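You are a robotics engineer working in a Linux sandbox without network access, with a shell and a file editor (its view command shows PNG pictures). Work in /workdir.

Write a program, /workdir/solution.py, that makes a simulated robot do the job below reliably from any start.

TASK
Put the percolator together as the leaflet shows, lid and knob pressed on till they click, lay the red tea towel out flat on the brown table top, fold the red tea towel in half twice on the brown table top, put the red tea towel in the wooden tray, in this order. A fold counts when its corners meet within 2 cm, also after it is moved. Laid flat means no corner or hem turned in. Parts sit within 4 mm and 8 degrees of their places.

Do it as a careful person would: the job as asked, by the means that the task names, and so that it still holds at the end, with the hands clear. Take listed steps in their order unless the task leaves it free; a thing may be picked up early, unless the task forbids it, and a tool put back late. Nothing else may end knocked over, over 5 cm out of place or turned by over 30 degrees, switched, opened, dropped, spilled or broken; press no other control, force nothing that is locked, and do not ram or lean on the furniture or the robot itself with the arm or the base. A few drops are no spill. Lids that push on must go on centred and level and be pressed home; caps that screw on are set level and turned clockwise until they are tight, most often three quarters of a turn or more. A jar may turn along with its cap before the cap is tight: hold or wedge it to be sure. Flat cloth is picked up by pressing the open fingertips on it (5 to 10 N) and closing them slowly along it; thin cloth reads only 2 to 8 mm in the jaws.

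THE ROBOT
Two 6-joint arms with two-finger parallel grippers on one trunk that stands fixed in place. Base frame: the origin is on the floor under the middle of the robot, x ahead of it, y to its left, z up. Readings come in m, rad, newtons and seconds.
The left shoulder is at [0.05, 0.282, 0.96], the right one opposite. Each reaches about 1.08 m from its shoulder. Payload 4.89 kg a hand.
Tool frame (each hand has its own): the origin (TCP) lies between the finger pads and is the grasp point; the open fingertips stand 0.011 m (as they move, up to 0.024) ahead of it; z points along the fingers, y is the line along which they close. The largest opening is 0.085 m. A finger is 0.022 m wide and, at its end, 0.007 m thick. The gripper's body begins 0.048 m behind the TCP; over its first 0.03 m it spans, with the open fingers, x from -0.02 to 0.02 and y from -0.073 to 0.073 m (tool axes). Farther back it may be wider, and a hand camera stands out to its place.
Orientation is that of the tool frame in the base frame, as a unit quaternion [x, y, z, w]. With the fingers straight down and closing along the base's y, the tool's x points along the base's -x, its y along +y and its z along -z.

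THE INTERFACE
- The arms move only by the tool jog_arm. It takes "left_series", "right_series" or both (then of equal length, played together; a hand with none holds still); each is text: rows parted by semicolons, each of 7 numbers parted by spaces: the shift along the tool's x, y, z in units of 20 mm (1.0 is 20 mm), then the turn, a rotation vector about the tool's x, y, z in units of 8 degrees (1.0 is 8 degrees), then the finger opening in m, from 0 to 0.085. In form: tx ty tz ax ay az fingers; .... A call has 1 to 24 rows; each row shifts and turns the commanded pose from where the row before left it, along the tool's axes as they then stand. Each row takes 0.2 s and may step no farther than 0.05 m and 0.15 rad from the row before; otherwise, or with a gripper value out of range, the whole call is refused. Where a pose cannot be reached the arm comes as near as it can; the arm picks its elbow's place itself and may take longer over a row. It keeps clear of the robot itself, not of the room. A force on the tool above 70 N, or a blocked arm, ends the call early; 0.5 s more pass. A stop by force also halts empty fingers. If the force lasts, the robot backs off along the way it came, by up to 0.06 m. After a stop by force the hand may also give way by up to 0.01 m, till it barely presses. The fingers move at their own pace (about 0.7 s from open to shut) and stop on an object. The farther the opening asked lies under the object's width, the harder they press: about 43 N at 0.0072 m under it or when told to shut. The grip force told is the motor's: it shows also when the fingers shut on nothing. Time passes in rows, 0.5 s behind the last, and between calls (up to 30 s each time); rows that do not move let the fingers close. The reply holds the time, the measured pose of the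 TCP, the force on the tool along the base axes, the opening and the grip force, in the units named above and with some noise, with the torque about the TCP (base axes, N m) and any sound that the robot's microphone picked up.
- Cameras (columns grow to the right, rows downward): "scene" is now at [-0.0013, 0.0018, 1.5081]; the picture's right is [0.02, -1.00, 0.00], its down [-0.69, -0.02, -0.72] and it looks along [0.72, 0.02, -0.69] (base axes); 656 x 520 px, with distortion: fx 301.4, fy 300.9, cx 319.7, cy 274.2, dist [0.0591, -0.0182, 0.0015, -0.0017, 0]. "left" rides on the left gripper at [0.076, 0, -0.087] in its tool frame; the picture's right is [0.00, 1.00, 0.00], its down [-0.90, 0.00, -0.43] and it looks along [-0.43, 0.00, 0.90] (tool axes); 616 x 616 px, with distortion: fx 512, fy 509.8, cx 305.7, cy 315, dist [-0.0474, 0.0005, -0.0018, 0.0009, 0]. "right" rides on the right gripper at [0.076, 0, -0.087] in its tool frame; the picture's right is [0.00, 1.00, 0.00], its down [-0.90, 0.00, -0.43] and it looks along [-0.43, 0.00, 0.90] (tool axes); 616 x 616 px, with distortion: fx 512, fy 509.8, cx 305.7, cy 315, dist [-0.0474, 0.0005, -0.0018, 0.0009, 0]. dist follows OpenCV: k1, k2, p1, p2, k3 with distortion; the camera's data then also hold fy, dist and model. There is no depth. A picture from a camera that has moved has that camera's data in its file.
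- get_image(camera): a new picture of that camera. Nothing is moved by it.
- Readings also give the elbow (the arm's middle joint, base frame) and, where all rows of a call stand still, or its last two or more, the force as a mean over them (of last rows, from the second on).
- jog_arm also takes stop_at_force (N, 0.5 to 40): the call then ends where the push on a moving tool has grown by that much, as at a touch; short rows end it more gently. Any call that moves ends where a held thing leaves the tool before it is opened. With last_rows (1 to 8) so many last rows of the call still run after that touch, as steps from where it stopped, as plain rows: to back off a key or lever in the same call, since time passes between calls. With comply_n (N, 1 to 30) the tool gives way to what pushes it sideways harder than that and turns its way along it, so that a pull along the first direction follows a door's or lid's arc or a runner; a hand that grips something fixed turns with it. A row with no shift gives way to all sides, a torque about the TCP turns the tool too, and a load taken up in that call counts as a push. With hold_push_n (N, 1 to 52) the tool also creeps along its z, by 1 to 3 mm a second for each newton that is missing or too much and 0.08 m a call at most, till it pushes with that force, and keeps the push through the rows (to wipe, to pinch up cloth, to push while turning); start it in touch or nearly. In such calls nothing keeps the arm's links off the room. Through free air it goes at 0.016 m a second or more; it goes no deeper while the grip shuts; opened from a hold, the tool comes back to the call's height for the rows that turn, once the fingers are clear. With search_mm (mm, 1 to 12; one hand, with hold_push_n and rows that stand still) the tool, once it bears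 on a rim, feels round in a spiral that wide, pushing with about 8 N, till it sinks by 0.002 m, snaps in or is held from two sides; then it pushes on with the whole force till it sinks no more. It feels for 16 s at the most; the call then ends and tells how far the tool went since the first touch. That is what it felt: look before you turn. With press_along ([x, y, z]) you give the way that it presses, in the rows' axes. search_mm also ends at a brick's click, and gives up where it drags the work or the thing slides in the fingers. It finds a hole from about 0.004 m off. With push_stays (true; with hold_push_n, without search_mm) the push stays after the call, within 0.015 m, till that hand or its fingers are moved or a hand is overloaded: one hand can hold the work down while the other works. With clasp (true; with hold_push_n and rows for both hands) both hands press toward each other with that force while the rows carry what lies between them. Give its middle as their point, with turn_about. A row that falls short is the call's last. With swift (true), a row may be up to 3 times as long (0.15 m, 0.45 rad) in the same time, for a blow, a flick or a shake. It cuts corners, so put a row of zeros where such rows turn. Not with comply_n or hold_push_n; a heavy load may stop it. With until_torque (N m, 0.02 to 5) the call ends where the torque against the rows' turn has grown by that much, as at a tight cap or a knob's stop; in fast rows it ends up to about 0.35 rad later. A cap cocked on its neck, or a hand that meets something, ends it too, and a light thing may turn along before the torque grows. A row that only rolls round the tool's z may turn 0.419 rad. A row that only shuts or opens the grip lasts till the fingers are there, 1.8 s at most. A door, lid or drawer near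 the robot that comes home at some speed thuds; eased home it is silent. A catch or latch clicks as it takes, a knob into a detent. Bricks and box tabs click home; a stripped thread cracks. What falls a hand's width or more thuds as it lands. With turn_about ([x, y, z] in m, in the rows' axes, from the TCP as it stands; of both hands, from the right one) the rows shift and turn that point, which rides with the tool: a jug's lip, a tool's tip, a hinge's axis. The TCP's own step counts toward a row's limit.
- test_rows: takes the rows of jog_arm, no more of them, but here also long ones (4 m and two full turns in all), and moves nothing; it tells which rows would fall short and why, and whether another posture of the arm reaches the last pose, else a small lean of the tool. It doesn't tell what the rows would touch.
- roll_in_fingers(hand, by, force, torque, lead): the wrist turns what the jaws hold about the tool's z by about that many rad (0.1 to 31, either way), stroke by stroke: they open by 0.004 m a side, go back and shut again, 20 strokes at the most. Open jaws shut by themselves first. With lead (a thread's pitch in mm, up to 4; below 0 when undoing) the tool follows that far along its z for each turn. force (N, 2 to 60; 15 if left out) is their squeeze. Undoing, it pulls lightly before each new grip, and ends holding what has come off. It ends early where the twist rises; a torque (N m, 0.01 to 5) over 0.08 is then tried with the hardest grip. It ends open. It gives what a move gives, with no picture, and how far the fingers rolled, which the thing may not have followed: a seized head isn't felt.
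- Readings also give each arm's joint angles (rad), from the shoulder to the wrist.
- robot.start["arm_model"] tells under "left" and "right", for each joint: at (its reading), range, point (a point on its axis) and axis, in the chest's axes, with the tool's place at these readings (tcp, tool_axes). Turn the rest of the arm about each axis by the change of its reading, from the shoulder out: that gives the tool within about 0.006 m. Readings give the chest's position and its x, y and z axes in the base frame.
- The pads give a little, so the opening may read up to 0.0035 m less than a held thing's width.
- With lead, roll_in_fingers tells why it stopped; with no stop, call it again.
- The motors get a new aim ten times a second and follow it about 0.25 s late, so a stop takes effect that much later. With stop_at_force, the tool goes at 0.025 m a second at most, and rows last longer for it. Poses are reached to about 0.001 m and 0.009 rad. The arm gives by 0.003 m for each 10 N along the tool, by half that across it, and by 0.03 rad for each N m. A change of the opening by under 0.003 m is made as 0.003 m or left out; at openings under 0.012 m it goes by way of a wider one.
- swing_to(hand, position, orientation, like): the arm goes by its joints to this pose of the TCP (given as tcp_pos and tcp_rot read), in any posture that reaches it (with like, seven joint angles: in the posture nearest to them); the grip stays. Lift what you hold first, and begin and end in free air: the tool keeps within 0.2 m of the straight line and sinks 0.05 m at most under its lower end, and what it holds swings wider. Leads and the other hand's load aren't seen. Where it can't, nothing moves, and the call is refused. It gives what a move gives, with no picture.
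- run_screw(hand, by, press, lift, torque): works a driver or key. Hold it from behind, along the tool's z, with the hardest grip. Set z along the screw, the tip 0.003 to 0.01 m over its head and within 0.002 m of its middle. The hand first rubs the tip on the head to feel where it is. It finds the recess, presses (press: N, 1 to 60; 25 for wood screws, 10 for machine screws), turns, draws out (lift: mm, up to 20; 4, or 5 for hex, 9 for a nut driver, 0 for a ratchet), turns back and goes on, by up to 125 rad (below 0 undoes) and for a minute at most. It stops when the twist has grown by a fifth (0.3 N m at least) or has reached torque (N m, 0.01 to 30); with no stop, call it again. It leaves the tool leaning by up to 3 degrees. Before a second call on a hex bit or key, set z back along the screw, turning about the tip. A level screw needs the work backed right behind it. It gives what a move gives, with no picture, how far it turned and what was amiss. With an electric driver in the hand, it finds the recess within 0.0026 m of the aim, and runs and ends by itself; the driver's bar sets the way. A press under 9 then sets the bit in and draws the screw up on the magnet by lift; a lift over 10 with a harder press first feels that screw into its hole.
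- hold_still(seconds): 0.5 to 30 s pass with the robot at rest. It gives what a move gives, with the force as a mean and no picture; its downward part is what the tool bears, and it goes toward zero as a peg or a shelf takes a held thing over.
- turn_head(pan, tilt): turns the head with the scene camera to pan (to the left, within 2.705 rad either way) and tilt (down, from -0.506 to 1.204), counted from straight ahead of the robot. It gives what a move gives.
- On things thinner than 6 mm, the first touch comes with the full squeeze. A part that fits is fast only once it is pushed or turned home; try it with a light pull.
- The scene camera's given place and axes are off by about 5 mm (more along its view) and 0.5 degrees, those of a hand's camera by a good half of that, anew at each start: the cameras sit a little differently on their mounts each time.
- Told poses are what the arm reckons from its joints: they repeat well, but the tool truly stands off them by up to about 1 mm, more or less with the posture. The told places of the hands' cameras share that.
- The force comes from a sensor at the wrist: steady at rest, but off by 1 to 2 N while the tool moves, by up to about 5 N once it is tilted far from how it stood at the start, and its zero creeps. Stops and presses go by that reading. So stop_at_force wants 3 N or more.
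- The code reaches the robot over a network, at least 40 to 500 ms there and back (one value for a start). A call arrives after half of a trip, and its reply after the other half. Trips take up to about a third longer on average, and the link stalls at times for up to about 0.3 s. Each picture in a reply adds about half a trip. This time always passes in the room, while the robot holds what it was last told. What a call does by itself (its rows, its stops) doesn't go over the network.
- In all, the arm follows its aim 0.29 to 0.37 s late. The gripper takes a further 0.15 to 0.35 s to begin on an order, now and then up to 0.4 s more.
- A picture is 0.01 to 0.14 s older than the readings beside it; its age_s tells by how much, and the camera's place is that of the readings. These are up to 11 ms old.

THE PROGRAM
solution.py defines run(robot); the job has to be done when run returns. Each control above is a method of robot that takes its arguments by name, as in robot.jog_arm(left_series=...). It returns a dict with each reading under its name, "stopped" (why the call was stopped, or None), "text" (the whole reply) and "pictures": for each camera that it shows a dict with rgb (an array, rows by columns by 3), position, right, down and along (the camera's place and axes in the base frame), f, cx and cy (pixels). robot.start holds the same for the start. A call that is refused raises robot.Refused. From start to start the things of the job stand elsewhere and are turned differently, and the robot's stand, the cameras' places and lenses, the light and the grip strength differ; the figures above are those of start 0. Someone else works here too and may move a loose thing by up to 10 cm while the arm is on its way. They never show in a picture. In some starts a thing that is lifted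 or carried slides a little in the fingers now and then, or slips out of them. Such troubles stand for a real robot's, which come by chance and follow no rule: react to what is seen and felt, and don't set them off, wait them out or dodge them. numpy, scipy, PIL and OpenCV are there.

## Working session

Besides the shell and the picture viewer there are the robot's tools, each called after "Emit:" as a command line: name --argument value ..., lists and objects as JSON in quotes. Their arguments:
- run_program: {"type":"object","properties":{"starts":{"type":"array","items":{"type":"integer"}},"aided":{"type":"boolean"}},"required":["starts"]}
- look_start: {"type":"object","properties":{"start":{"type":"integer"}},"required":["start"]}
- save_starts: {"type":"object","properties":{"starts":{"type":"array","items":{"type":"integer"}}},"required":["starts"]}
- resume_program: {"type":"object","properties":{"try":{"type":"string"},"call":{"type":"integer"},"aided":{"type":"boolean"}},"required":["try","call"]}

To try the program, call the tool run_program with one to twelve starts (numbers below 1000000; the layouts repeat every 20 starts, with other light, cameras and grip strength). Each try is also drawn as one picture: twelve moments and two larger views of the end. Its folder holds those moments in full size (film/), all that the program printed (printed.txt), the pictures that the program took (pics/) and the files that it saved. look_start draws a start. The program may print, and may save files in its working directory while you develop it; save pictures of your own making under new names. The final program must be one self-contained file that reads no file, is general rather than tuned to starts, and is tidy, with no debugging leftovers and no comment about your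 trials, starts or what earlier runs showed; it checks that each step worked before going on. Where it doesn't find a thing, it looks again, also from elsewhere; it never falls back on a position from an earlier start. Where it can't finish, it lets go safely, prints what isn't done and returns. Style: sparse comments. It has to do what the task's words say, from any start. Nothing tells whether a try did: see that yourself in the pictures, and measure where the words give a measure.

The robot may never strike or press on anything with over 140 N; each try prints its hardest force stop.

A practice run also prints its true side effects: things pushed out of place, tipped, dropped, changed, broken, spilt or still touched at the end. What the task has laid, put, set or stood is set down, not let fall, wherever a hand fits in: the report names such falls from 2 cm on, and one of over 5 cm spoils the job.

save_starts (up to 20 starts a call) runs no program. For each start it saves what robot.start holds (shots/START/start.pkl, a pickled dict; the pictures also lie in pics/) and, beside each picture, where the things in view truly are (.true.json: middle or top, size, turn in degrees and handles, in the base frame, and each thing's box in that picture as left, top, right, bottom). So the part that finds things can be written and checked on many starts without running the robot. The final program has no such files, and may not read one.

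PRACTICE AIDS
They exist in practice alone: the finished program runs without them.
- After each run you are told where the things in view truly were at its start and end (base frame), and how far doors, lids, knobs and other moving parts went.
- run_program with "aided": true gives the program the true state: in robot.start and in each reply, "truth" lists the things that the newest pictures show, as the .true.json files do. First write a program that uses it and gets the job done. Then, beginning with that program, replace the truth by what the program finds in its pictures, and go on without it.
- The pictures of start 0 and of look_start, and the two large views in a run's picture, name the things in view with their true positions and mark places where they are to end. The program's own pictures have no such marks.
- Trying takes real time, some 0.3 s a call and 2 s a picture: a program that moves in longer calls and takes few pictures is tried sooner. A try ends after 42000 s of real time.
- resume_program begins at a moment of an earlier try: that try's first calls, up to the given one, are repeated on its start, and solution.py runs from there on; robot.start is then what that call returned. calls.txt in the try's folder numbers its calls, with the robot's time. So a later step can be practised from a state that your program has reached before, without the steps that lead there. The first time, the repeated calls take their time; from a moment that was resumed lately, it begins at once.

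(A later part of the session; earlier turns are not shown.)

```bash
cd /workdir && wc -l src/*.py && cat src/g_towel.py
```

```text
   104 src/a_geo.py
   137 src/b_eye.py
   173 src/c_parts.py
   135 src/d_rig.py
   432 src/e_pot.py
   319 src/f_cloth.py
   264 src/g_towel.py
   395 src/h_job.py
    24 src/z_run.py
  1983 total


# Handling cloth

SPAN, INSET, FLAP, HOLDS = 0.044, 0.013, 0.045, 0.001
# spot: where the jaws shut; sweep: how far they travel to it while they shut; R: the tool's axes; span: the opening before;
# rise: how much higher the inner finger stands than the outer one, which travels
Pinch = namedtuple("Pinch", "spot sweep R span rise")


    """The towel has to be looked at anew."""


def flat3(xy):
    return np.r_[xy[:2], 0.0]


def facing(camera_side, lean=0.0):
    """Fingers down with the camera toward this side, leaning by lean away from it."""
    return tool(heading(-np.asarray(camera_side)), lean)


def on_tips(xy, R, height, width=0.0):
    """The TCP's place for the fingertips at this place and height over the table."""
    return at(xy - R[:2, 2] * tip_ahead(width), height + tip_drop(R, width))


def trailing(R, way, degrees):
    """The tool tipped so that its fingertips lag behind on this way."""
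    return turn(flat3(left_of(way)), degrees) @ R


def shutting(pinch, share, height):
    """The tool's pose when this share of the pinch is made."""
    tilt = np.arcsin(np.clip(pinch.rise / (pinch.span * (1 - share) + 0.01), -0.35, 0.35))
    R = trailing(pinch.R, -pinch.sweep, np.degrees(tilt))
    return on_tips(pinch.spot - pinch.sweep * (1 - share), R, height, pinch.span * (1 - share)), R


class ClothHands:
    def __init__(self, rig, posts):
        self.rig, self.hands, self.posts = rig, (rig.left, rig.right), posts
        self.tray, self.tray_from_afar, self.centre, self.holders = None, None, np.array([0.88, 0.1]), []

    @property
    def free(self):
        return [hand for hand in self.hands if hand not in self.holders]

    def fly(self, goals):
        """Takes the free hands to their poses from above; one that has none gets out of the way."""
        routes = {}
        for hand in self.free:
            pos, R, width = goals.get(hand) or (at((0.6, 0.45 * hand.side), 0.36), tool(), OPEN)
            height = 0.22 if min(pos[1], hand.pos[1]) < self.posts[0][1] + 0.2 else 0.12
            routes[hand] = [hand.leaning(at(hand.pos, max(hand.pos[2] - TABLE, height)), hand.R),
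                            (*hand.leaning(at(pos, max(pos[2] - TABLE, height)), R), width), (pos, R)]
        if routes and not self.rig.glide(routes):
            for hand in self.free:
                hand.move((hand.pos + [-0.02, 0.08 * hand.side, 0.05],), hand.leaning(at((0.62, 0.4 * hand.side), 0.3), tool()))
            raise Again("the way was blocked")

    def overlook(self, centre):
        x = np.clip(centre[0] - 0.075, 0.66, 0.72)
        R = tool(0, np.clip(np.degrees(np.arctan((centre[0] - 0.075 - x) / 0.47)), 0, 25))
        y = np.clip(centre[1], -0.15, 0.25)
        self.fly({hand: (*hand.leaning(at((x, y + 0.13 * hand.side), 0.38), R), OPEN) for hand in self.free})
        return [hand.look() for hand in self.free]

    def survey(self):
        for retry in (self.centre, (0.78, 0.0), (0.95, 0.1), (0.85, 0.35), (0.8, -0.2)):
            sight = see_towel(self.overlook(retry))
            if sight and not sight.whole and not self.holders:
                sight = see_towel(self.overlook(sight.centre))
            if sight:
                self.centre = sight.centre
                log("sight", sight.whole, sight.centre, [(t.at.round(3).tolist(), round(t.angle), round(t.score, 2)) for t in sight.tips], TRUTH("red tea towel"))
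                return sight
        raise Trouble("the towel was not found")

    def find_tray(self):
        """Notes where the tray stands; gives the view of it."""
        self.tray_from_afar = guess = see_tray(self.rig.scene())
        for x, y in ([guess.centre] if guess else []) + [(0.87, 0.42), (0.87, 0.62), (0.87, 0.25)]:
            self.fly({self.rig.left: (at((min(x - 0.1, 0.76), y), 0.36), tool(0, 8), OPEN)})
            view = self.rig.left.look()
            self.tray = see_tray(view)
            if self.tray:
                return view
        raise Trouble("the tray was not found")

    def tray_has_moved(self):
        """Follows the tray with the head's camera, which tells a change of place better than the place itself."""
        was, now = self.tray_from_afar or self.tray, see_tray(self.rig.scene())
        if now is None or min(norm(now.centre - was.centre), norm(now.centre - self.tray.centre)) < (0.02 if self.tray_from_afar else 0.045):
            return False
        error = self.tray.centre - was.centre
        self.tray, self.tray_from_afar = now._replace(centre=now.centre + error * (norm(error) < 0.045)), now
        return True

    def rim(self):
        corners = corners_of(self.tray)
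        return np.vstack([np.linspace(a, b, 30) for a, b in zip(corners, np.roll(corners, 1, 0))])

    def room(self, depth=1.0):
        """The span of y in which the hands are clear of the percolator and of the tray, up to this x."""
        rim = self.rim()
        return self.posts[0][1] + 0.16, min(rim[rim[:, 0] < depth, 1].min(initial=1) - 0.03, 0.3)

    def obstacles(self):
        return self.posts + [(*p, 0.002, 0.03) for p in self.rim()]

    def fits(self, hand, pinch):
        posts = self.obstacles() + [(*pinch.spot, 5, -0.006)]
        first, last = shutting(pinch, 0, 0), shutting(pinch, 1, 0)
        return (min(pinch.spot[0], (pinch.spot - 2 * pinch.sweep)[0]) > FRONT + 0.016
                and min(clearance(*first, pinch.span, posts), clearance(*last, 0, posts)) > 0.003
                and hand.reaches((first[0] + UP * 0.1, first[1]), first, last))

    def aim(self, hand, spot, sweep, sides, span=SPAN, leans=(0, 10, -10, 20, -20, 30, -30), rise=0):
        """A pinch there that the hand can make, with its camera toward one of these sides."""
        options = (Pinch(spot, sweep, facing(side, lean), span, rise) for lean in leans for side in sides)
        return next((pinch for pinch in options if self.fits(hand, pinch)), None)

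    def level(self, pinches):
        """Rocks the open jaws on the cloth, to feel how much higher it lies under the inner finger."""
        def rock(rises):
            rows = {}
            for hand, p in pinches.items():
                pos, R = shutting(p._replace(rise=rises[hand]), 0, 0)
                spin = Rot.from_matrix(hand.R.T @ R).as_rotvec()
                rows[hand] = [(hand.pos + flat3(pos - hand.pos) * s, hand.R @ Rot.from_rotvec(spin * s).as_matrix(), p.span)
                              for s in np.minimum(np.arange(1, 10) / 3, 1)]
            self.rig.play(rows, hold_push_n=7)
            return {hand: hand.pos[2] + 0.0001 * hand.force[2] - tip_drop(hand.R, p.span) for hand, p in pinches.items()}

        outer, inner = rock(dict.fromkeys(pinches, 0.006)), rock(dict.fromkeys(pinches, -0.005))
        rises = {}
        for hand, p in pinches.items():
            rise = np.clip(inner[hand] - outer[hand], -0.005, 0.006)
            rises[hand] = next((r for r in (rise, rise / 2, rise / 4) if hand.reaches(shutting(p._replace(rise=r), 1, 0.02))), 0)
        log("level", [round(r * 1000, 1) for r in rises.values()], [round((z - TABLE) * 1000, 1) for z in outer.values()])
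        rock(rises)
        return {hand: p._replace(rise=rises[hand]) for hand, p in pinches.items()}

    def shut(self, pinches, push, start):
        """Presses the fingertips on the cloth and shuts them along it; the fingers follow their orders two rows after the arm."""
        rows = {}
        for hand, p in pinches.items():
            first = np.clip(1 - hand.width / p.span, 0, 1)
            shares = np.r_[[first] * start, np.linspace(first, 1, 10)[1:], 1, 1, 1]
            lift = UP * (hand.pos - shutting(p, first, -0.002 * first)[0])[2]
            poses = [shutting(p, made, -0.002 * made) for made in shares]
            rows[hand] = [(pos + lift, R, p.span * (1 - asked)) for (pos, R), asked in zip(poses, shares[2:])]
        return self.rig.play(rows, hold_push_n=push)

    def come_down(self, pinches, sight):
        """Brings the open fingertips down to the cloth, if it still lies as it was seen."""
        self.fly({hand: (*shutting(p, 0, 0.07), p.span) for hand, p in pinches.items()})
        if any(has_moved(sight, hand.look(), p.spot) for hand, p in pinches.items()):
            raise Again("the towel was moved")
        self.rig.glide({hand: [shutting(p, 0, 0.007)] for hand, p in pinches.items()}, speed=0.07)

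    def pinch(self, pinches, sight, push=7):
        """Pinches the cloth up; True if each of these hands holds it."""
        self.come_down(pinches, sight)
        SHOT("over", pinches)
        if any(p.sweep.any() for p in pinches.values()):
            pinches = self.level(pinches)
        for start in (8, 4, 4):
            if self.shut(pinches, push, start):
                break
        SHOT("shut", pinches)
        self.rig.glide({hand: [(hand.pos + UP * (0.006 + 0.0005 * push), None, 0)] for hand in pinches}, speed=0.05)
        SHOT("lifted", pinches)
        self.holders += [hand for hand in pinches if hand.width > HOLDS]
        return all(hand in self.holders for hand in pinches)

    def carry(self, routes, **options):
        """Moves the hands that hold the towel, and makes sure that they still do."""
        arrived = self.rig.glide(routes, **options)
        held = [hand for hand in self.holders if hand.width > HOLDS]
        if held != self.holders:
            self.holders = held
            raise Again("the towel slipped")
        return arrived

    def lead(self, routes, speed):
        if not self.carry(routes, speed=speed):
            raise Again("the way was blocked")

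    def hang(self, ends, upright, way, run, height, lean):
        """Lifts the towel and wheels it round to where a lay along this way begins."""
        axes = {hand: trailing(upright[hand], way, lean) for hand in ends}
        first, last = np.array([hand.pos for hand in ends]), np.array([on_tips(end - way * run, axes[hand], height) for hand, end in ends.items()])
        before, after = first - first.mean(0), last - last.mean(0)
        spin = (heading(after[0]) - heading(before[0]) + 180) % 360 - 180
        routes = {hand: [hand.leaning(hand.pos + UP * 0.04, hand.R)] for hand in ends}
        for s, risen in ((0.2, 0.6), (0.45, 1), (0.7, 1), (1, 1)):
            places = (1 - s) * (first.mean(0) + before @ turn(UP, spin * s).T) + s * (last.mean(0) + after @ turn(UP, spin * (s - 1)).T)
            places[:, 2] = first[:, 2] + (last - first)[:, 2] * risen
            for i, hand in enumerate(ends):
                R = axes_of((1 - s) * hand.angles(first[i], hand.R) + s * hand.angles(last[i], axes[hand]))
                routes[hand].append(hand.leaning(places[i], R))
        self.lead(routes, 0.15)
        self.rig.wait()
        SCENE("hung", ends)

    def stretch(self):
        """Draws the hands apart till the cloth is taut; gives their distance."""
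        left, right = self.hands
        spare = (0.45 - norm(left.pos - right.pos)) / 2
        self.carry({hand: [(hand.pos + Y * hand.side * spare,)] for hand in self.hands}, speed=0.01, ease=0, stop_at_force=4)
        log("taut", norm(left.pos - right.pos), left.force, right.force)
        return norm(left.pos - right.pos)

    def sweep(self, ends, upright, way, steps, speed=0.12):
        """Leads the hands along the way to their ends; a step is (distance before the end, height, lean)."""
        def pose(hand, back, height, lean):
            R = trailing(upright[hand], way, lean)
            return on_tips(ends[hand] - way * back, R, height), R

        self.lead({hand: [pose(hand, *step) for step in steps] for hand in ends}, speed)

    def let_go(self, hands, side=None, width=0.035):
        """Opens the jaws, toward this side alone if one is given, and draws the hands back."""
        if hands:
            SHOT("down", hands)
            aside = {hand: 0 * UP if side is None else hand.R[:, 1] * np.sign(hand.R[:2, 1] @ side) * width / 2 for hand in hands}
            self.rig.play({hand: [(hand.pos + aside[hand] * s, hand.R, width * s) for s in (0.25, 0.5, 0.75, 1, 1, 1)] for hand in hands})
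            self.holders = [hand for hand in self.holders if hand not in hands]
            SHOT("opened", hands)
            self.rig.glide({hand: [(hand.pos - 0.055 * hand.R[:, 2],)] for hand in hands}, speed=0.07)

    def stroke_off(self, ends, upright, way):
        """Lets go of a hem with the outer fingers pressed on it, and strokes it out along the way."""
        steps = [(0, -20, 0)] * 3 + [(0.001 * i, lean, 0) for i, lean in enumerate((-13, -6, 0, 6, 12), 1)]
        steps += [(0.005 + FLAP * s, 12, SPAN * min(1, 2 * s)) for s in np.linspace(0, 1, 13)[1:]]
        rows = {hand: [] for hand in ends}
        for hand, end in ends.items():
            for on, lean, width in steps:
                R = trailing(upright[hand], way, lean)
                rows[hand].append((on_tips(end + way * (on - width / 2) + Y[:2] * hand.side * 0.06 * on, R, 0.004, width), R, width))
        SHOT("down", ends)
        self.holders = []
        self.rig.play(rows, hold_push_n=4)
        SHOT("smoothed", ends)
        self.rig.glide({hand: [(hand.pos + UP * 0.04,)] for hand in ends}, speed=0.06)

    def iron(self, edge, out):
        """Holds the cloth down with one finger, and strokes out over its edge with the other."""
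        strokes = ((hand, self.aim(hand, edge - 0.052 * out, -span / 2 * out, (left_of(out), -left_of(out)), span, rise=-0.001))
                   for span in (0.082, 0.07, 0.058) for hand in sorted(self.hands, key=lambda h: -h.side * edge[1]))
        hand, stroke = next((pair for pair in strokes if pair[1]), (None, None))
        log("iron", edge, out, stroke and stroke.span)
        if stroke:
            self.fly({hand: (*shutting(stroke, 1, 0.06), 0)})
            hand.move(shutting(stroke, 1, 0.006), speed=0.07)
            SHOT("anchored", [hand])
            shares = np.r_[[1] * 6, np.linspace(1, 0, 15)[1:], 0, 0, 0, 0]
            self.rig.play({hand: [(*shutting(stroke, made, 0.006), stroke.span * (1 - asked)) for made, asked in zip(shares, shares[2:])]},
                          hold_push_n=4)
            SHOT("swept", [hand])
            hand.shift(UP * 0.05, speed=0.06)
```

```bash
cd /workdir && cat src/h_job.py
```

```text
# Spreading, folding and putting away the towel

AWAY, BACK, LEFT = X[:2], -X[:2], Y[:2]
PATIENCE = 2000
Corner = namedtuple("Corner", "side at out lift")


def sidelong(y, yaw, camera_side):
    """The pose with the shut fingertips one over the other at the table's edge."""
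    R = tool(yaw, 72, -90 * camera_side)
    return at((FRONT - 0.003 - 0.011 * abs(toward(yaw)[1]), y), 0.004) - R[:, 2] * tip_ahead(0), R


class Towel(ClothHands):
    def __init__(self, rig, posts):
        super().__init__(rig, posts)
        self.hem_side, self.doubted, self.depth = {}, [], 0
        self.laid_flat, self.ironed, self.smoothed, self.poor_lays = False, False, False, 0

    def at_corner(self, hand, tip, other):
        """A pinch across that hem of the corner which runs most nearly toward the other place."""
        for hem in sorted(tip.edges, key=lambda edge: edge @ (tip.at - other)):
            inward = left_of(hem) * np.sign(left_of(hem) @ (tip.edges[0] + tip.edges[1]))
            along = 0.02 + 0.04 / np.tan(np.radians(np.clip(tip.angle, 45, 90)))
            pinch = self.aim(hand, tip.at + along * hem + (INSET + SPAN) * inward, SPAN / 2 * inward, (-hem, hem))
            if pinch:
                self.hem_side[hand] = np.sign(pinch.R[:2, 0] @ hem)
                return pinch

    def worth(self, tip):
        return tip.score - 0.5 * sum(norm(tip.at - place) < 0.06 for place in self.doubted)

    def take(self, pinches, sight):
        if not self.pinch(pinches, sight, 10):
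            self.doubted += [p.spot - 2 * p.sweep for hand, p in pinches.items() if hand not in self.holders]
            self.let_go([hand for hand in pinches if len(pinches) == 2 or hand not in self.holders])
            raise Again("the pinch took nothing")

    def trail(self):
        """Hangs the towel from one hand and draws it down to that hand's side, so that the farthest corner trails."""
        hand = self.holders[0]
        lo, hi = self.room(0.85)
        first, last = (max(lo, -0.25), min(hi - 0.01, 0.2))[::hand.side]
        self.fly({})
        rise, top = (hand.leaning(at(xy, height), tool()) for xy, height in (((0.78, (hand.pos[1] + first) / 2), 0.34), ((0.76, first), 0.49)))
        self.carry({hand: [hand.leaning(hand.pos + UP * 0.06, hand.R), rise, top]})
        self.rig.wait()
        SCENE("hung", [hand])
        self.carry({hand: [hand.leaning(at((0.765, first + 0.12 * (last - first)), 0.42), tool()),
                           (at((0.75, last - 0.04 * hand.side), 0.08), tool()), (at((0.745, last), 0.045),)]}, speed=0.15)
        self.centre, self.doubted, self.laid_flat, self.poor_lays = np.array([0.77, (first + last) / 2]), [], False, 0

    def drag(self, sight):
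        """Takes the heap where it lies thick and hangs it out."""
        depth = cv2.distanceTransform(sight.mask.astype(np.uint8), cv2.DIST_L2, 3)
        spots = on_plan(np.argwhere(depth > min(0.6 * depth.max(), 28))[::60, ::-1])
        for spot in sorted(spots, key=lambda p: 0.2 * sum(norm(p - q) < 0.04 for q in self.doubted) - norm(p - sight.centre)):
            for hand in sorted(self.hands, key=lambda h: -h.side * spot[1]):
                p = self.aim(hand, spot, np.zeros(2), [-toward(hand.bearing(spot))], 0.06)
                if p:
                    self.doubted.append(spot)
                    self.fly({hand: (on_tips(spot, p.R, 0.07, p.span), p.R, p.span)})
                    hand.feel(on_tips(spot, p.R, 0, p.span), force=6)
                    hand.grip(0)
                    SHOT("heap", [hand])
                    if hand.width > HOLDS:
                        self.holders = [hand]
                        self.trail()
                    return self.let_go([hand])
        raise Trouble("the towel is out of reach")

    def hang_wide(self, x, way, run, height, lean):
        """Hangs the towel taut between the hands; gives the ends and the tools' axes for its lay, and its span."""
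        lo, hi = self.room()
        middle, gap = min(max(0, lo + 0.2), hi - 0.2), min(norm(self.rig.left.pos - self.rig.right.pos) - 0.01, 0.32)
        upright = {hand: facing((0, -hand.side * self.hem_side[hand])) for hand in self.hands}
        self.hang({hand: np.array([x, middle + hand.side * gap / 2]) for hand in self.hands}, upright, way, run, height, lean)
        gap = self.stretch()
        self.centre, self.ironed, self.smoothed = np.array([0.77, middle]), False, False
        return {hand: np.array([x, middle + hand.side * min(gap, 0.4) / 2]) for hand in self.hands}, upright, gap

    def lay_away(self):
        """Draws the towel up over the table's edge, so that its free corners come to lie flat and near."""
        left, right = self.hands
        ends, upright, gap = self.hang_wide(0.895, AWAY, 0.335, 0.29, 0)
        if gap < 0.25:
            self.let_go(self.holders[:1])
            return self.trail()
        for hand, end in ends.items():
            R = trailing(upright[hand], AWAY, -20)
            while abs(end[1]) > 0.1 and clearance(on_tips(end, R, 0.02), R, 0.035, self.obstacles()) < 0.012:
                end[1] -= 0.005 * hand.side
        self.sweep(ends, upright, AWAY, [(0.325, 0.12, 10), (0.25, 0.055, 10), (0.045, 0.04, 0), (0, 0.02, -20)])
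        mask, redness = cloth_mask(*plan_of(self.rig.scene()))
        covered = mask[on_plan_box((0.69, ends[right][1] + 0.01), (0.83, ends[left][1] - 0.01))].mean()
        upper = on_plan_box((0.75, ends[right][1] + 0.07), (0.88, ends[left][1] - 0.07))
        weave = weave_of(slope_of(redness)[upper][cv2.erode(mask.astype(np.uint8), disk(4))[upper] > 0])
        log("covered", round(covered, 2), np.round(weave, 2), TRUTH("red tea towel"))
        self.doubted, self.laid_flat = [end + AWAY * 0.02 for end in ends.values()], False
        self.poor_lays = self.poor_lays + 1 if covered < 0.4 else 0
        thicker = max(self.hands, key=lambda hand: hand.width)
        if gap < 0.395 and covered > 0.6:
            loose = self.hands
        elif self.poor_lays and thicker.width > 0.0037:
            loose = [thicker]
        elif self.poor_lays > 1:
            loose = self.holders[:1]
        else:
            # Held by a diagonal, it lies double: the hand that stays is the one to which the upper layer's long hem runs.
            loose = [left if weave.imag < 0 else right]
        self.let_go(loose, AWAY)
        if self.poor_lays > 1:
            self.trail()

    def lay_flat(self):
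        ends, upright, _ = self.hang_wide(0.7, BACK, 0.24, 0.26, 30)
        self.sweep(ends, upright, BACK, [(0.22, 0.225, 30), (0.03, 0.045, 0), (0, 0.028, -20)])
        self.sweep(ends, upright, BACK, [(0, 0.004, -20)], 0.05)
        self.stroke_off(ends, upright, BACK)
        self.doubted, self.laid_flat = [end + BACK * 0.045 for end in ends.values()], True

    def take_hem(self, sight):
        """Takes a towel that lies mostly open by the better of its long hems, and lays it anew; False if it can't."""
        tips = four_corners(sight)
        if not tips:
            return False
        near, far = tips[:2], tips[2:]
        if share_shown(sight) > 0.93:
            self.doubted = []
        clean = not self.laid_flat and min(map(self.worth, near)) > -0.15 and norm(near[0].at - near[1].at) > LENGTH - 0.045
        # Laid away by its near hem it is turned over, so that what was tucked under comes to lie on top.
        for pair in (near, far) if clean or self.ironed else sorted((near, far), key=lambda pair: -min(map(self.worth, pair))):
            pinches = {hand: self.at_corner(hand, tip, other.at) for hand, tip, other in zip(self.hands, pair, pair[::-1])}
            if all(pinches.values()):
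                log("== hem", pair is near, clean, [(t.at, round(t.score, 2)) for t in tips])
                self.take(pinches, sight)
                self.lay_flat() if clean and pair is near else self.lay_away()
                return True
        return False

    def iron_corners(self, sight):
        """Strokes out the corners that are turned in, once after each lay; False if there is nothing to stroke."""
        corners = [] if self.ironed else turned_in(sight, self.laid_flat or share_shown(sight) > 0.94)
        for edge, out in corners:
            self.ironed = True
            self.iron(edge, out)
        return bool(corners)

    def raised(self, sight):
        """Looks how high each corner of the spread towel stands."""
        tips, corners = four_corners(sight), []
        left = unit(tips[0].at - tips[1].at)
        for hand, steep in [(hand, hand.look()) for hand in self.hands]:
            R = tool(heading(left * hand.side), 22)
            self.fly({hand: (at(sight.centre - 0.02 * hand.side * left, 0.24) - R @ MOUNT_AT, R, OPEN)})
            views = steep, hand.look()
            for tip, near in zip(tips[hand.side < 0::2], (1, -1)):
                out = unit(hand.side * left + near * left_of(left))
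                corners.append(Corner(hand.side, tip.at, out, lift_of(views, tip.at, out)))
        log("raised", [round(c[3] * 1000, 1) for c in corners], TRUTH("red tea towel"))
        return corners

    def smooth(self, corners, sight):
        """Strokes out the corners that stand up, or lays the towel anew if that was in vain."""
        if self.smoothed:
            return self.take_hem(sight) or self.drag(sight)
        self.smoothed = self.ironed = True
        for corner in corners:
            if corner.lift >= 0.011:
                self.iron(corner.at, corner.out)

    def take_first(self, sight):
        for tip in sorted(sight.tips, key=self.worth, reverse=True):
            for hand in sorted(self.hands, key=lambda h: -h.side * tip.at[1]):
                pinch = self.worth(tip) > -0.1 and self.at_corner(hand, tip, tip.at - Y[:2] * hand.side)
                if pinch:
                    log("== first", tip.at)
                    self.take({hand: pinch}, sight)
                    self.trail()
                    return True
        return False

    def take_second(self, sight):
        """Takes a corner with the free hand, if it can the one at the other end of the long hem."""
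        hand, held = self.free[0], self.holders[0].pos[:2]
        blunt = blunt_tip(sight, LEFT * hand.side + BACK * 1.6 * (held[0] > 0.82))
        tips = [tip for tip in sight.tips + [blunt] if (tip.at - held)[1] * hand.side > 0.2]
        farthest = norm(points_of(sight.mask) - held).max()

        def worth(tip):
            return self.worth(tip) + 0.4 * (0.28 < norm(tip.at - held) < farthest - 0.025) - 0.6 * (norm(tip.at - held) < 0.27)

        for tip in sorted(tips, key=worth, reverse=True):
            pinch = worth(tip) > -0.6 and self.at_corner(hand, tip, held)
            if pinch:
                log("== second", tip.at, round(tip.score, 2), round(norm(tip.at - held), 3), round(farthest, 3))
                self.take({hand: pinch}, sight)
                self.lay_away()
                return True
        return False

    def recover(self):
        """Brings the towel down if a hand holds it in the air."""
        if len(self.holders) == 2:
            self.let_go(self.holders[:1])
        if self.holders and self.holders[0].pos[2] > TABLE + 0.07:
            self.trail()

    def spread(self):
        """Takes the towel by one corner after another till it lies flat; gives what shows of it then, and the side that lies flatter."""
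        while self.rig.reply["time"] < PATIENCE:
            with suppress(Again):
                self.recover()
                sight = self.survey()
                if self.holders:
                    if not self.take_second(sight):
                        self.let_go(self.holders)
                elif lies_flat(sight):
                    corners = self.raised(sight)
                    highest = max(corners, key=lambda corner: corner.lift)
                    if highest.lift < (0.019 if self.smoothed else 0.011):
                        return sight, -highest.side if highest.lift > 0.006 else 1
                    self.smooth(corners, sight)
                elif not (self.iron_corners(sight) or self.take_hem(sight) or self.take_first(sight)):
                    self.drag(sight)
        raise Trouble("the towel does not lie flat")

    def pinch_up(self, pinches, sight):
        if not all(pinches.values()):
            raise Again("the towel is out of reach")
        for push in (7, 10, 10):
            if self.pinch({hand: p for hand, p in pinches.items() if hand not in self.holders}, sight, push):
                return
        raise Again("the pinch took nothing")

    def lane(self):
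        """The y along which the towel is folded."""
        return min(-0.02, self.room(0.9)[1] - 0.17)

    def fold_across(self, sight, under):
        """Lifts the towel by the middles of its long hems and draws the hanging halves up over the table's edge, that side's half under."""
        near, far = midline(sight.mask)
        line, drop = unit(far - near), LENGTH / 2 - SPAN / 2
        self.pinch_up({hand: self.aim(hand, spot, np.zeros(2), [-line], leans=leans) for hand, spot, leans
                       in zip(self.hands[::under], (near + 0.026 * line, far - 0.026 * line), ([25], [0, 10, 20, 25]))}, sight)
        ridge = np.array([FRONT + 0.025 + drop, self.lane() + 0.04 * (under < 0)])
        ends = {hand: ridge + hand.side * LEFT * (norm(far - near) / 2 - 0.026) for hand in self.hands}
        upright = {hand: turn(UP, -90 * under - heading(line)) @ hand.R for hand in self.hands}
        self.hang(ends, upright, AWAY, drop + 0.067, drop + 0.035, 15)
        self.sweep(ends, upright, AWAY, [(drop + 0.06, 0.08, 25), (drop - 0.02, 0.035, 25), (0.05, 0.018, 15), (0, 0.008, 10)], 0.1)
        self.let_go(self.hands, AWAY, 0.024)
        self.centre = ridge - AWAY * drop / 2

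    def steer(self, sight, first, last, push=4):
        """Presses the open fingertips on the towel at one place and yaw, and leads it along to another."""
        hand, (start, yaw), (end, final) = self.rig.left, first, last
        shares = np.r_[[0] * 5, np.linspace(0, 1, 4 + int(max(norm(end - start) / 0.007, abs(final - yaw) / 4))), 1]
        poses = [(start + (end - start) * s, tool(yaw + (final - yaw) * s)) for s in shares]
        with suppress(Again):
            self.come_down({hand: Pinch(start, np.zeros(2), tool(yaw), 0.075, 0)}, sight)
            self.rig.play({hand: [(on_tips(xy, R, 0.007, 0.075), R, 0.075) for xy, R in poses]}, hold_push_n=push)
            SHOT("stroked", [hand])
            hand.shift(UP * 0.05, speed=0.08)
            self.centre = sight.centre + end - start
        return self.survey()

    def swivel(self, sight, way):
        """Turns the folded towel to the left or right till its longer sides point away from the robot."""
        for _ in range(4):
            shape = oblong(sight.mask)
            angle = way * ((45 - way * heading(shape.along)) % 180 - 45)
            log("swivel?", angle)
            if abs(angle) < 12:
                return sight
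            goal = np.array([FRONT + 0.03 + shape.length / 2, self.lane()])
            sight = self.steer(sight, (sight.centre, -angle / 2), (goal, angle / 2), 8)
        raise Again("the towel does not come round")

    def check_fold(self, sight, length, width):
        if not is_folded(sight, length, width):
            raise Again("the fold is not true")
        self.depth = max(norm(np.subtract(*midline(sight.mask))), length)
        return sight

    def tug(self, sight, overhang):
        """Draws the folded towel along till it lies square and stands out over the table's edge; gives what shows of it then."""
        for _ in range(4):
            near, far = midline(sight.mask)
            line = unit(far - near)
            edge, goal = far - self.depth * line, FRONT - overhang
            log("edge?", edge, heading(line))
            if abs(edge[0] - goal) < 0.004 and abs(heading(line)) < 2.5 and abs(edge[1] - self.lane()) < 0.03:
                return sight
            ahead = max(0.052, FRONT + 0.02 - edge[0]) if goal < edge[0] else self.depth - 0.04
            last = np.array([goal + ahead - 0.002 * (goal < edge[0]), self.lane()])
            sight = self.steer(sight, (edge + ahead * line, heading(line)), (last, 0))
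        raise Again("the towel does not come along")

    def take_edge(self, places):
        """Takes all the layers by their faces where they stand out over the table's edge; the lower fingers rise along its front."""
        rows = {}
        for hand, (y, yaw, camera_side) in places.items():
            (pos, R), ahead = sidelong(y, yaw, camera_side), flat3(toward(yaw))
            rows[hand] = [(pos + 0.9 * ahead * (tip_ahead(0) - tip_ahead(w) + 0.15 * w) - UP * 0.07 * w, R, w) for w in np.linspace(OPEN, 0, 10)]
        self.fly({hand: (path[0][0] + [-0.05, 0, 0.06], *path[0][1:]) for hand, path in rows.items()})
        self.rig.glide({hand: [(path[0][0] - X * 0.05,)] for hand, path in rows.items()}, speed=0.1)
        self.rig.glide({hand: [path[0]] for hand, path in rows.items()}, speed=0.025, ease=0, stop_at_force=4)
        SHOT("round", rows)
        self.rig.play(rows)
        self.rig.play({hand: path[-1:] for hand, path in rows.items()})
        SHOT("gripped", rows)
        self.holders = list(rows)
        if min(hand.width for hand in rows) < HOLDS:
            self.let_go(self.holders, width=0.02)
            raise Again("the edge was missed")

    def fold_over(self, sight):
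        """Takes the doubled towel by its near corners, draws it closer, and turns them over onto the far ones."""
        near, far = midline(sight.mask)
        line = unit(far - near)
        left, (middle, half) = left_of(line), span_at(sight.mask, near, line, 0.015)
        self.take_edge({hand: (middle[1] + hand.side * (half - 0.024), heading(line) - 22 * hand.side, hand.side) for hand in self.hands})
        pull = line * (FRONT + 0.032 + self.depth / 2 - far[0])
        self.lead({hand: [(hand.pos + [*pull, 0.014], turn(Y, 12) @ hand.R)] for hand in self.hands}, 0.08)
        SCENE("drawn", self.hands)
        routes = {hand: [] for hand in self.hands}
        for hand in self.hands:
            tips = (hand.pos + hand.R[:, 2] * tip_ahead(0))[:2]
            radius = (far + pull - tips) @ line - self.depth / 2
            for angle in range(15, 181, 15):
                (across, up), share = toward(angle), angle / 180
                R = turn(flat3(left), 95 * toward(angle / 2)[1]) @ hand.R
                place = at(tips + line * (radius * (1 - across) - 0.026 * share ** 1.5), 0.014 + 0.62 * radius * up + 0.014 * share)
                routes[hand].append((place - R[:, 2] * tip_ahead(0), R))
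        self.lead(routes, 0.08)
        self.rig.wait()
        guesses = {hand: middle + far - near + pull + hand.side * half * left for hand in self.hands}
        errors = {hand: corner_near(hand.look(), guess, line, hand.side * left) - guess for hand, guess in guesses.items()}
        log("turned", [(hand.pos, round(hand.width * 1000, 1)) for hand in self.hands], TRUTH("red tea towel"), list(guesses.values()), list(errors.values()))
        aside = left * (errors[self.rig.left] @ left + 0.003)
        self.lead({hand: [(hand.pos + [*(aside + line * (error @ line + 0.018)), -0.012],)] for hand, error in errors.items()}, 0.03)
        self.let_go(self.hands, -line, 0.026)
        self.centre = np.array([FRONT + 0.1, middle[1]])

    def stow(self, sight):
        """Takes the folded towel where its four corners meet, and lays it in the tray along its diagonal."""
        hand, slant = self.rig.left, 33
        middle, half = span_at(sight.mask, midline(sight.mask)[0], AWAY, 0.02)
        self.take_edge({hand: (middle[1] + half - 0.026, -slant, -1)})
        way = toward(180 - slant)
        hanging = facing(left_of(way))
        self.carry({hand: [(hand.pos + [0.005, 0, 0.04],), (hand.pos + [0.07, -0.04, 0.17], trailing(hanging, way, 55)),
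                           (hand.pos + [0.12, -0.06, 0.26], trailing(hanging, way, 35))]}, speed=0.1)
        SCENE("raised", [hand])
        for _ in range(3):
            along = self.tray.along * np.sign(self.tray.along[0])
            way = toward(heading(along) + 180 - slant)
            ends, upright = {hand: self.tray.centre - 0.077 * along + 0.045 * left_of(along)}, {hand: facing(left_of(way))}
            self.hang(ends, upright, way, 0.225, 0.27, 35)
            if not self.tray_has_moved():
                break
        self.sweep(ends, upright, way, [(0.225, 0.22, 35), (0.165, 0.16, 35), (0.075, 0.11, 35)], 0.08)
        SCENE("drawn", [hand])
        self.sweep(ends, upright, way, [(0.025, 0.055, 35), (0, 0.024, 35)], 0.08)
        self.let_go([hand], width=0.016)
        self.centre = self.tray.centre

    def is_stowed(self):
        sight = see_towel([self.find_tray()], 0.012)
        if sight is None:
            return False
        points = points_of(sight.mask) - self.tray.centre
        reach = np.abs(points @ np.array([self.tray.along, left_of(self.tray.along)]).T).max(0)
        log("stowed?", reach)
        return is_folded(sight, LENGTH / 2, WIDTH / 2, 0.008) and (reach < np.array(TRAY) / 2 + 0.005).all()

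    def put_down(self):
        self.recover()
        self.let_go(self.holders)

    def run(self):
        for _ in range(4):
            with suppress(Again):
                self.put_down()
                self.find_tray()
                self.fold_across(*self.spread())
                self.fold_over(self.tug(self.check_fold(self.swivel(self.survey(), -1), WIDTH, LENGTH / 2), 0.024))
                sight = self.tug(self.check_fold(self.swivel(self.survey(), 1), LENGTH / 2, WIDTH / 2), 0.03)
                self.find_tray()
                self.stow(sight)
                if self.is_stowed():
                    return
        raise Trouble("the towel does not lie folded in the tray")
```

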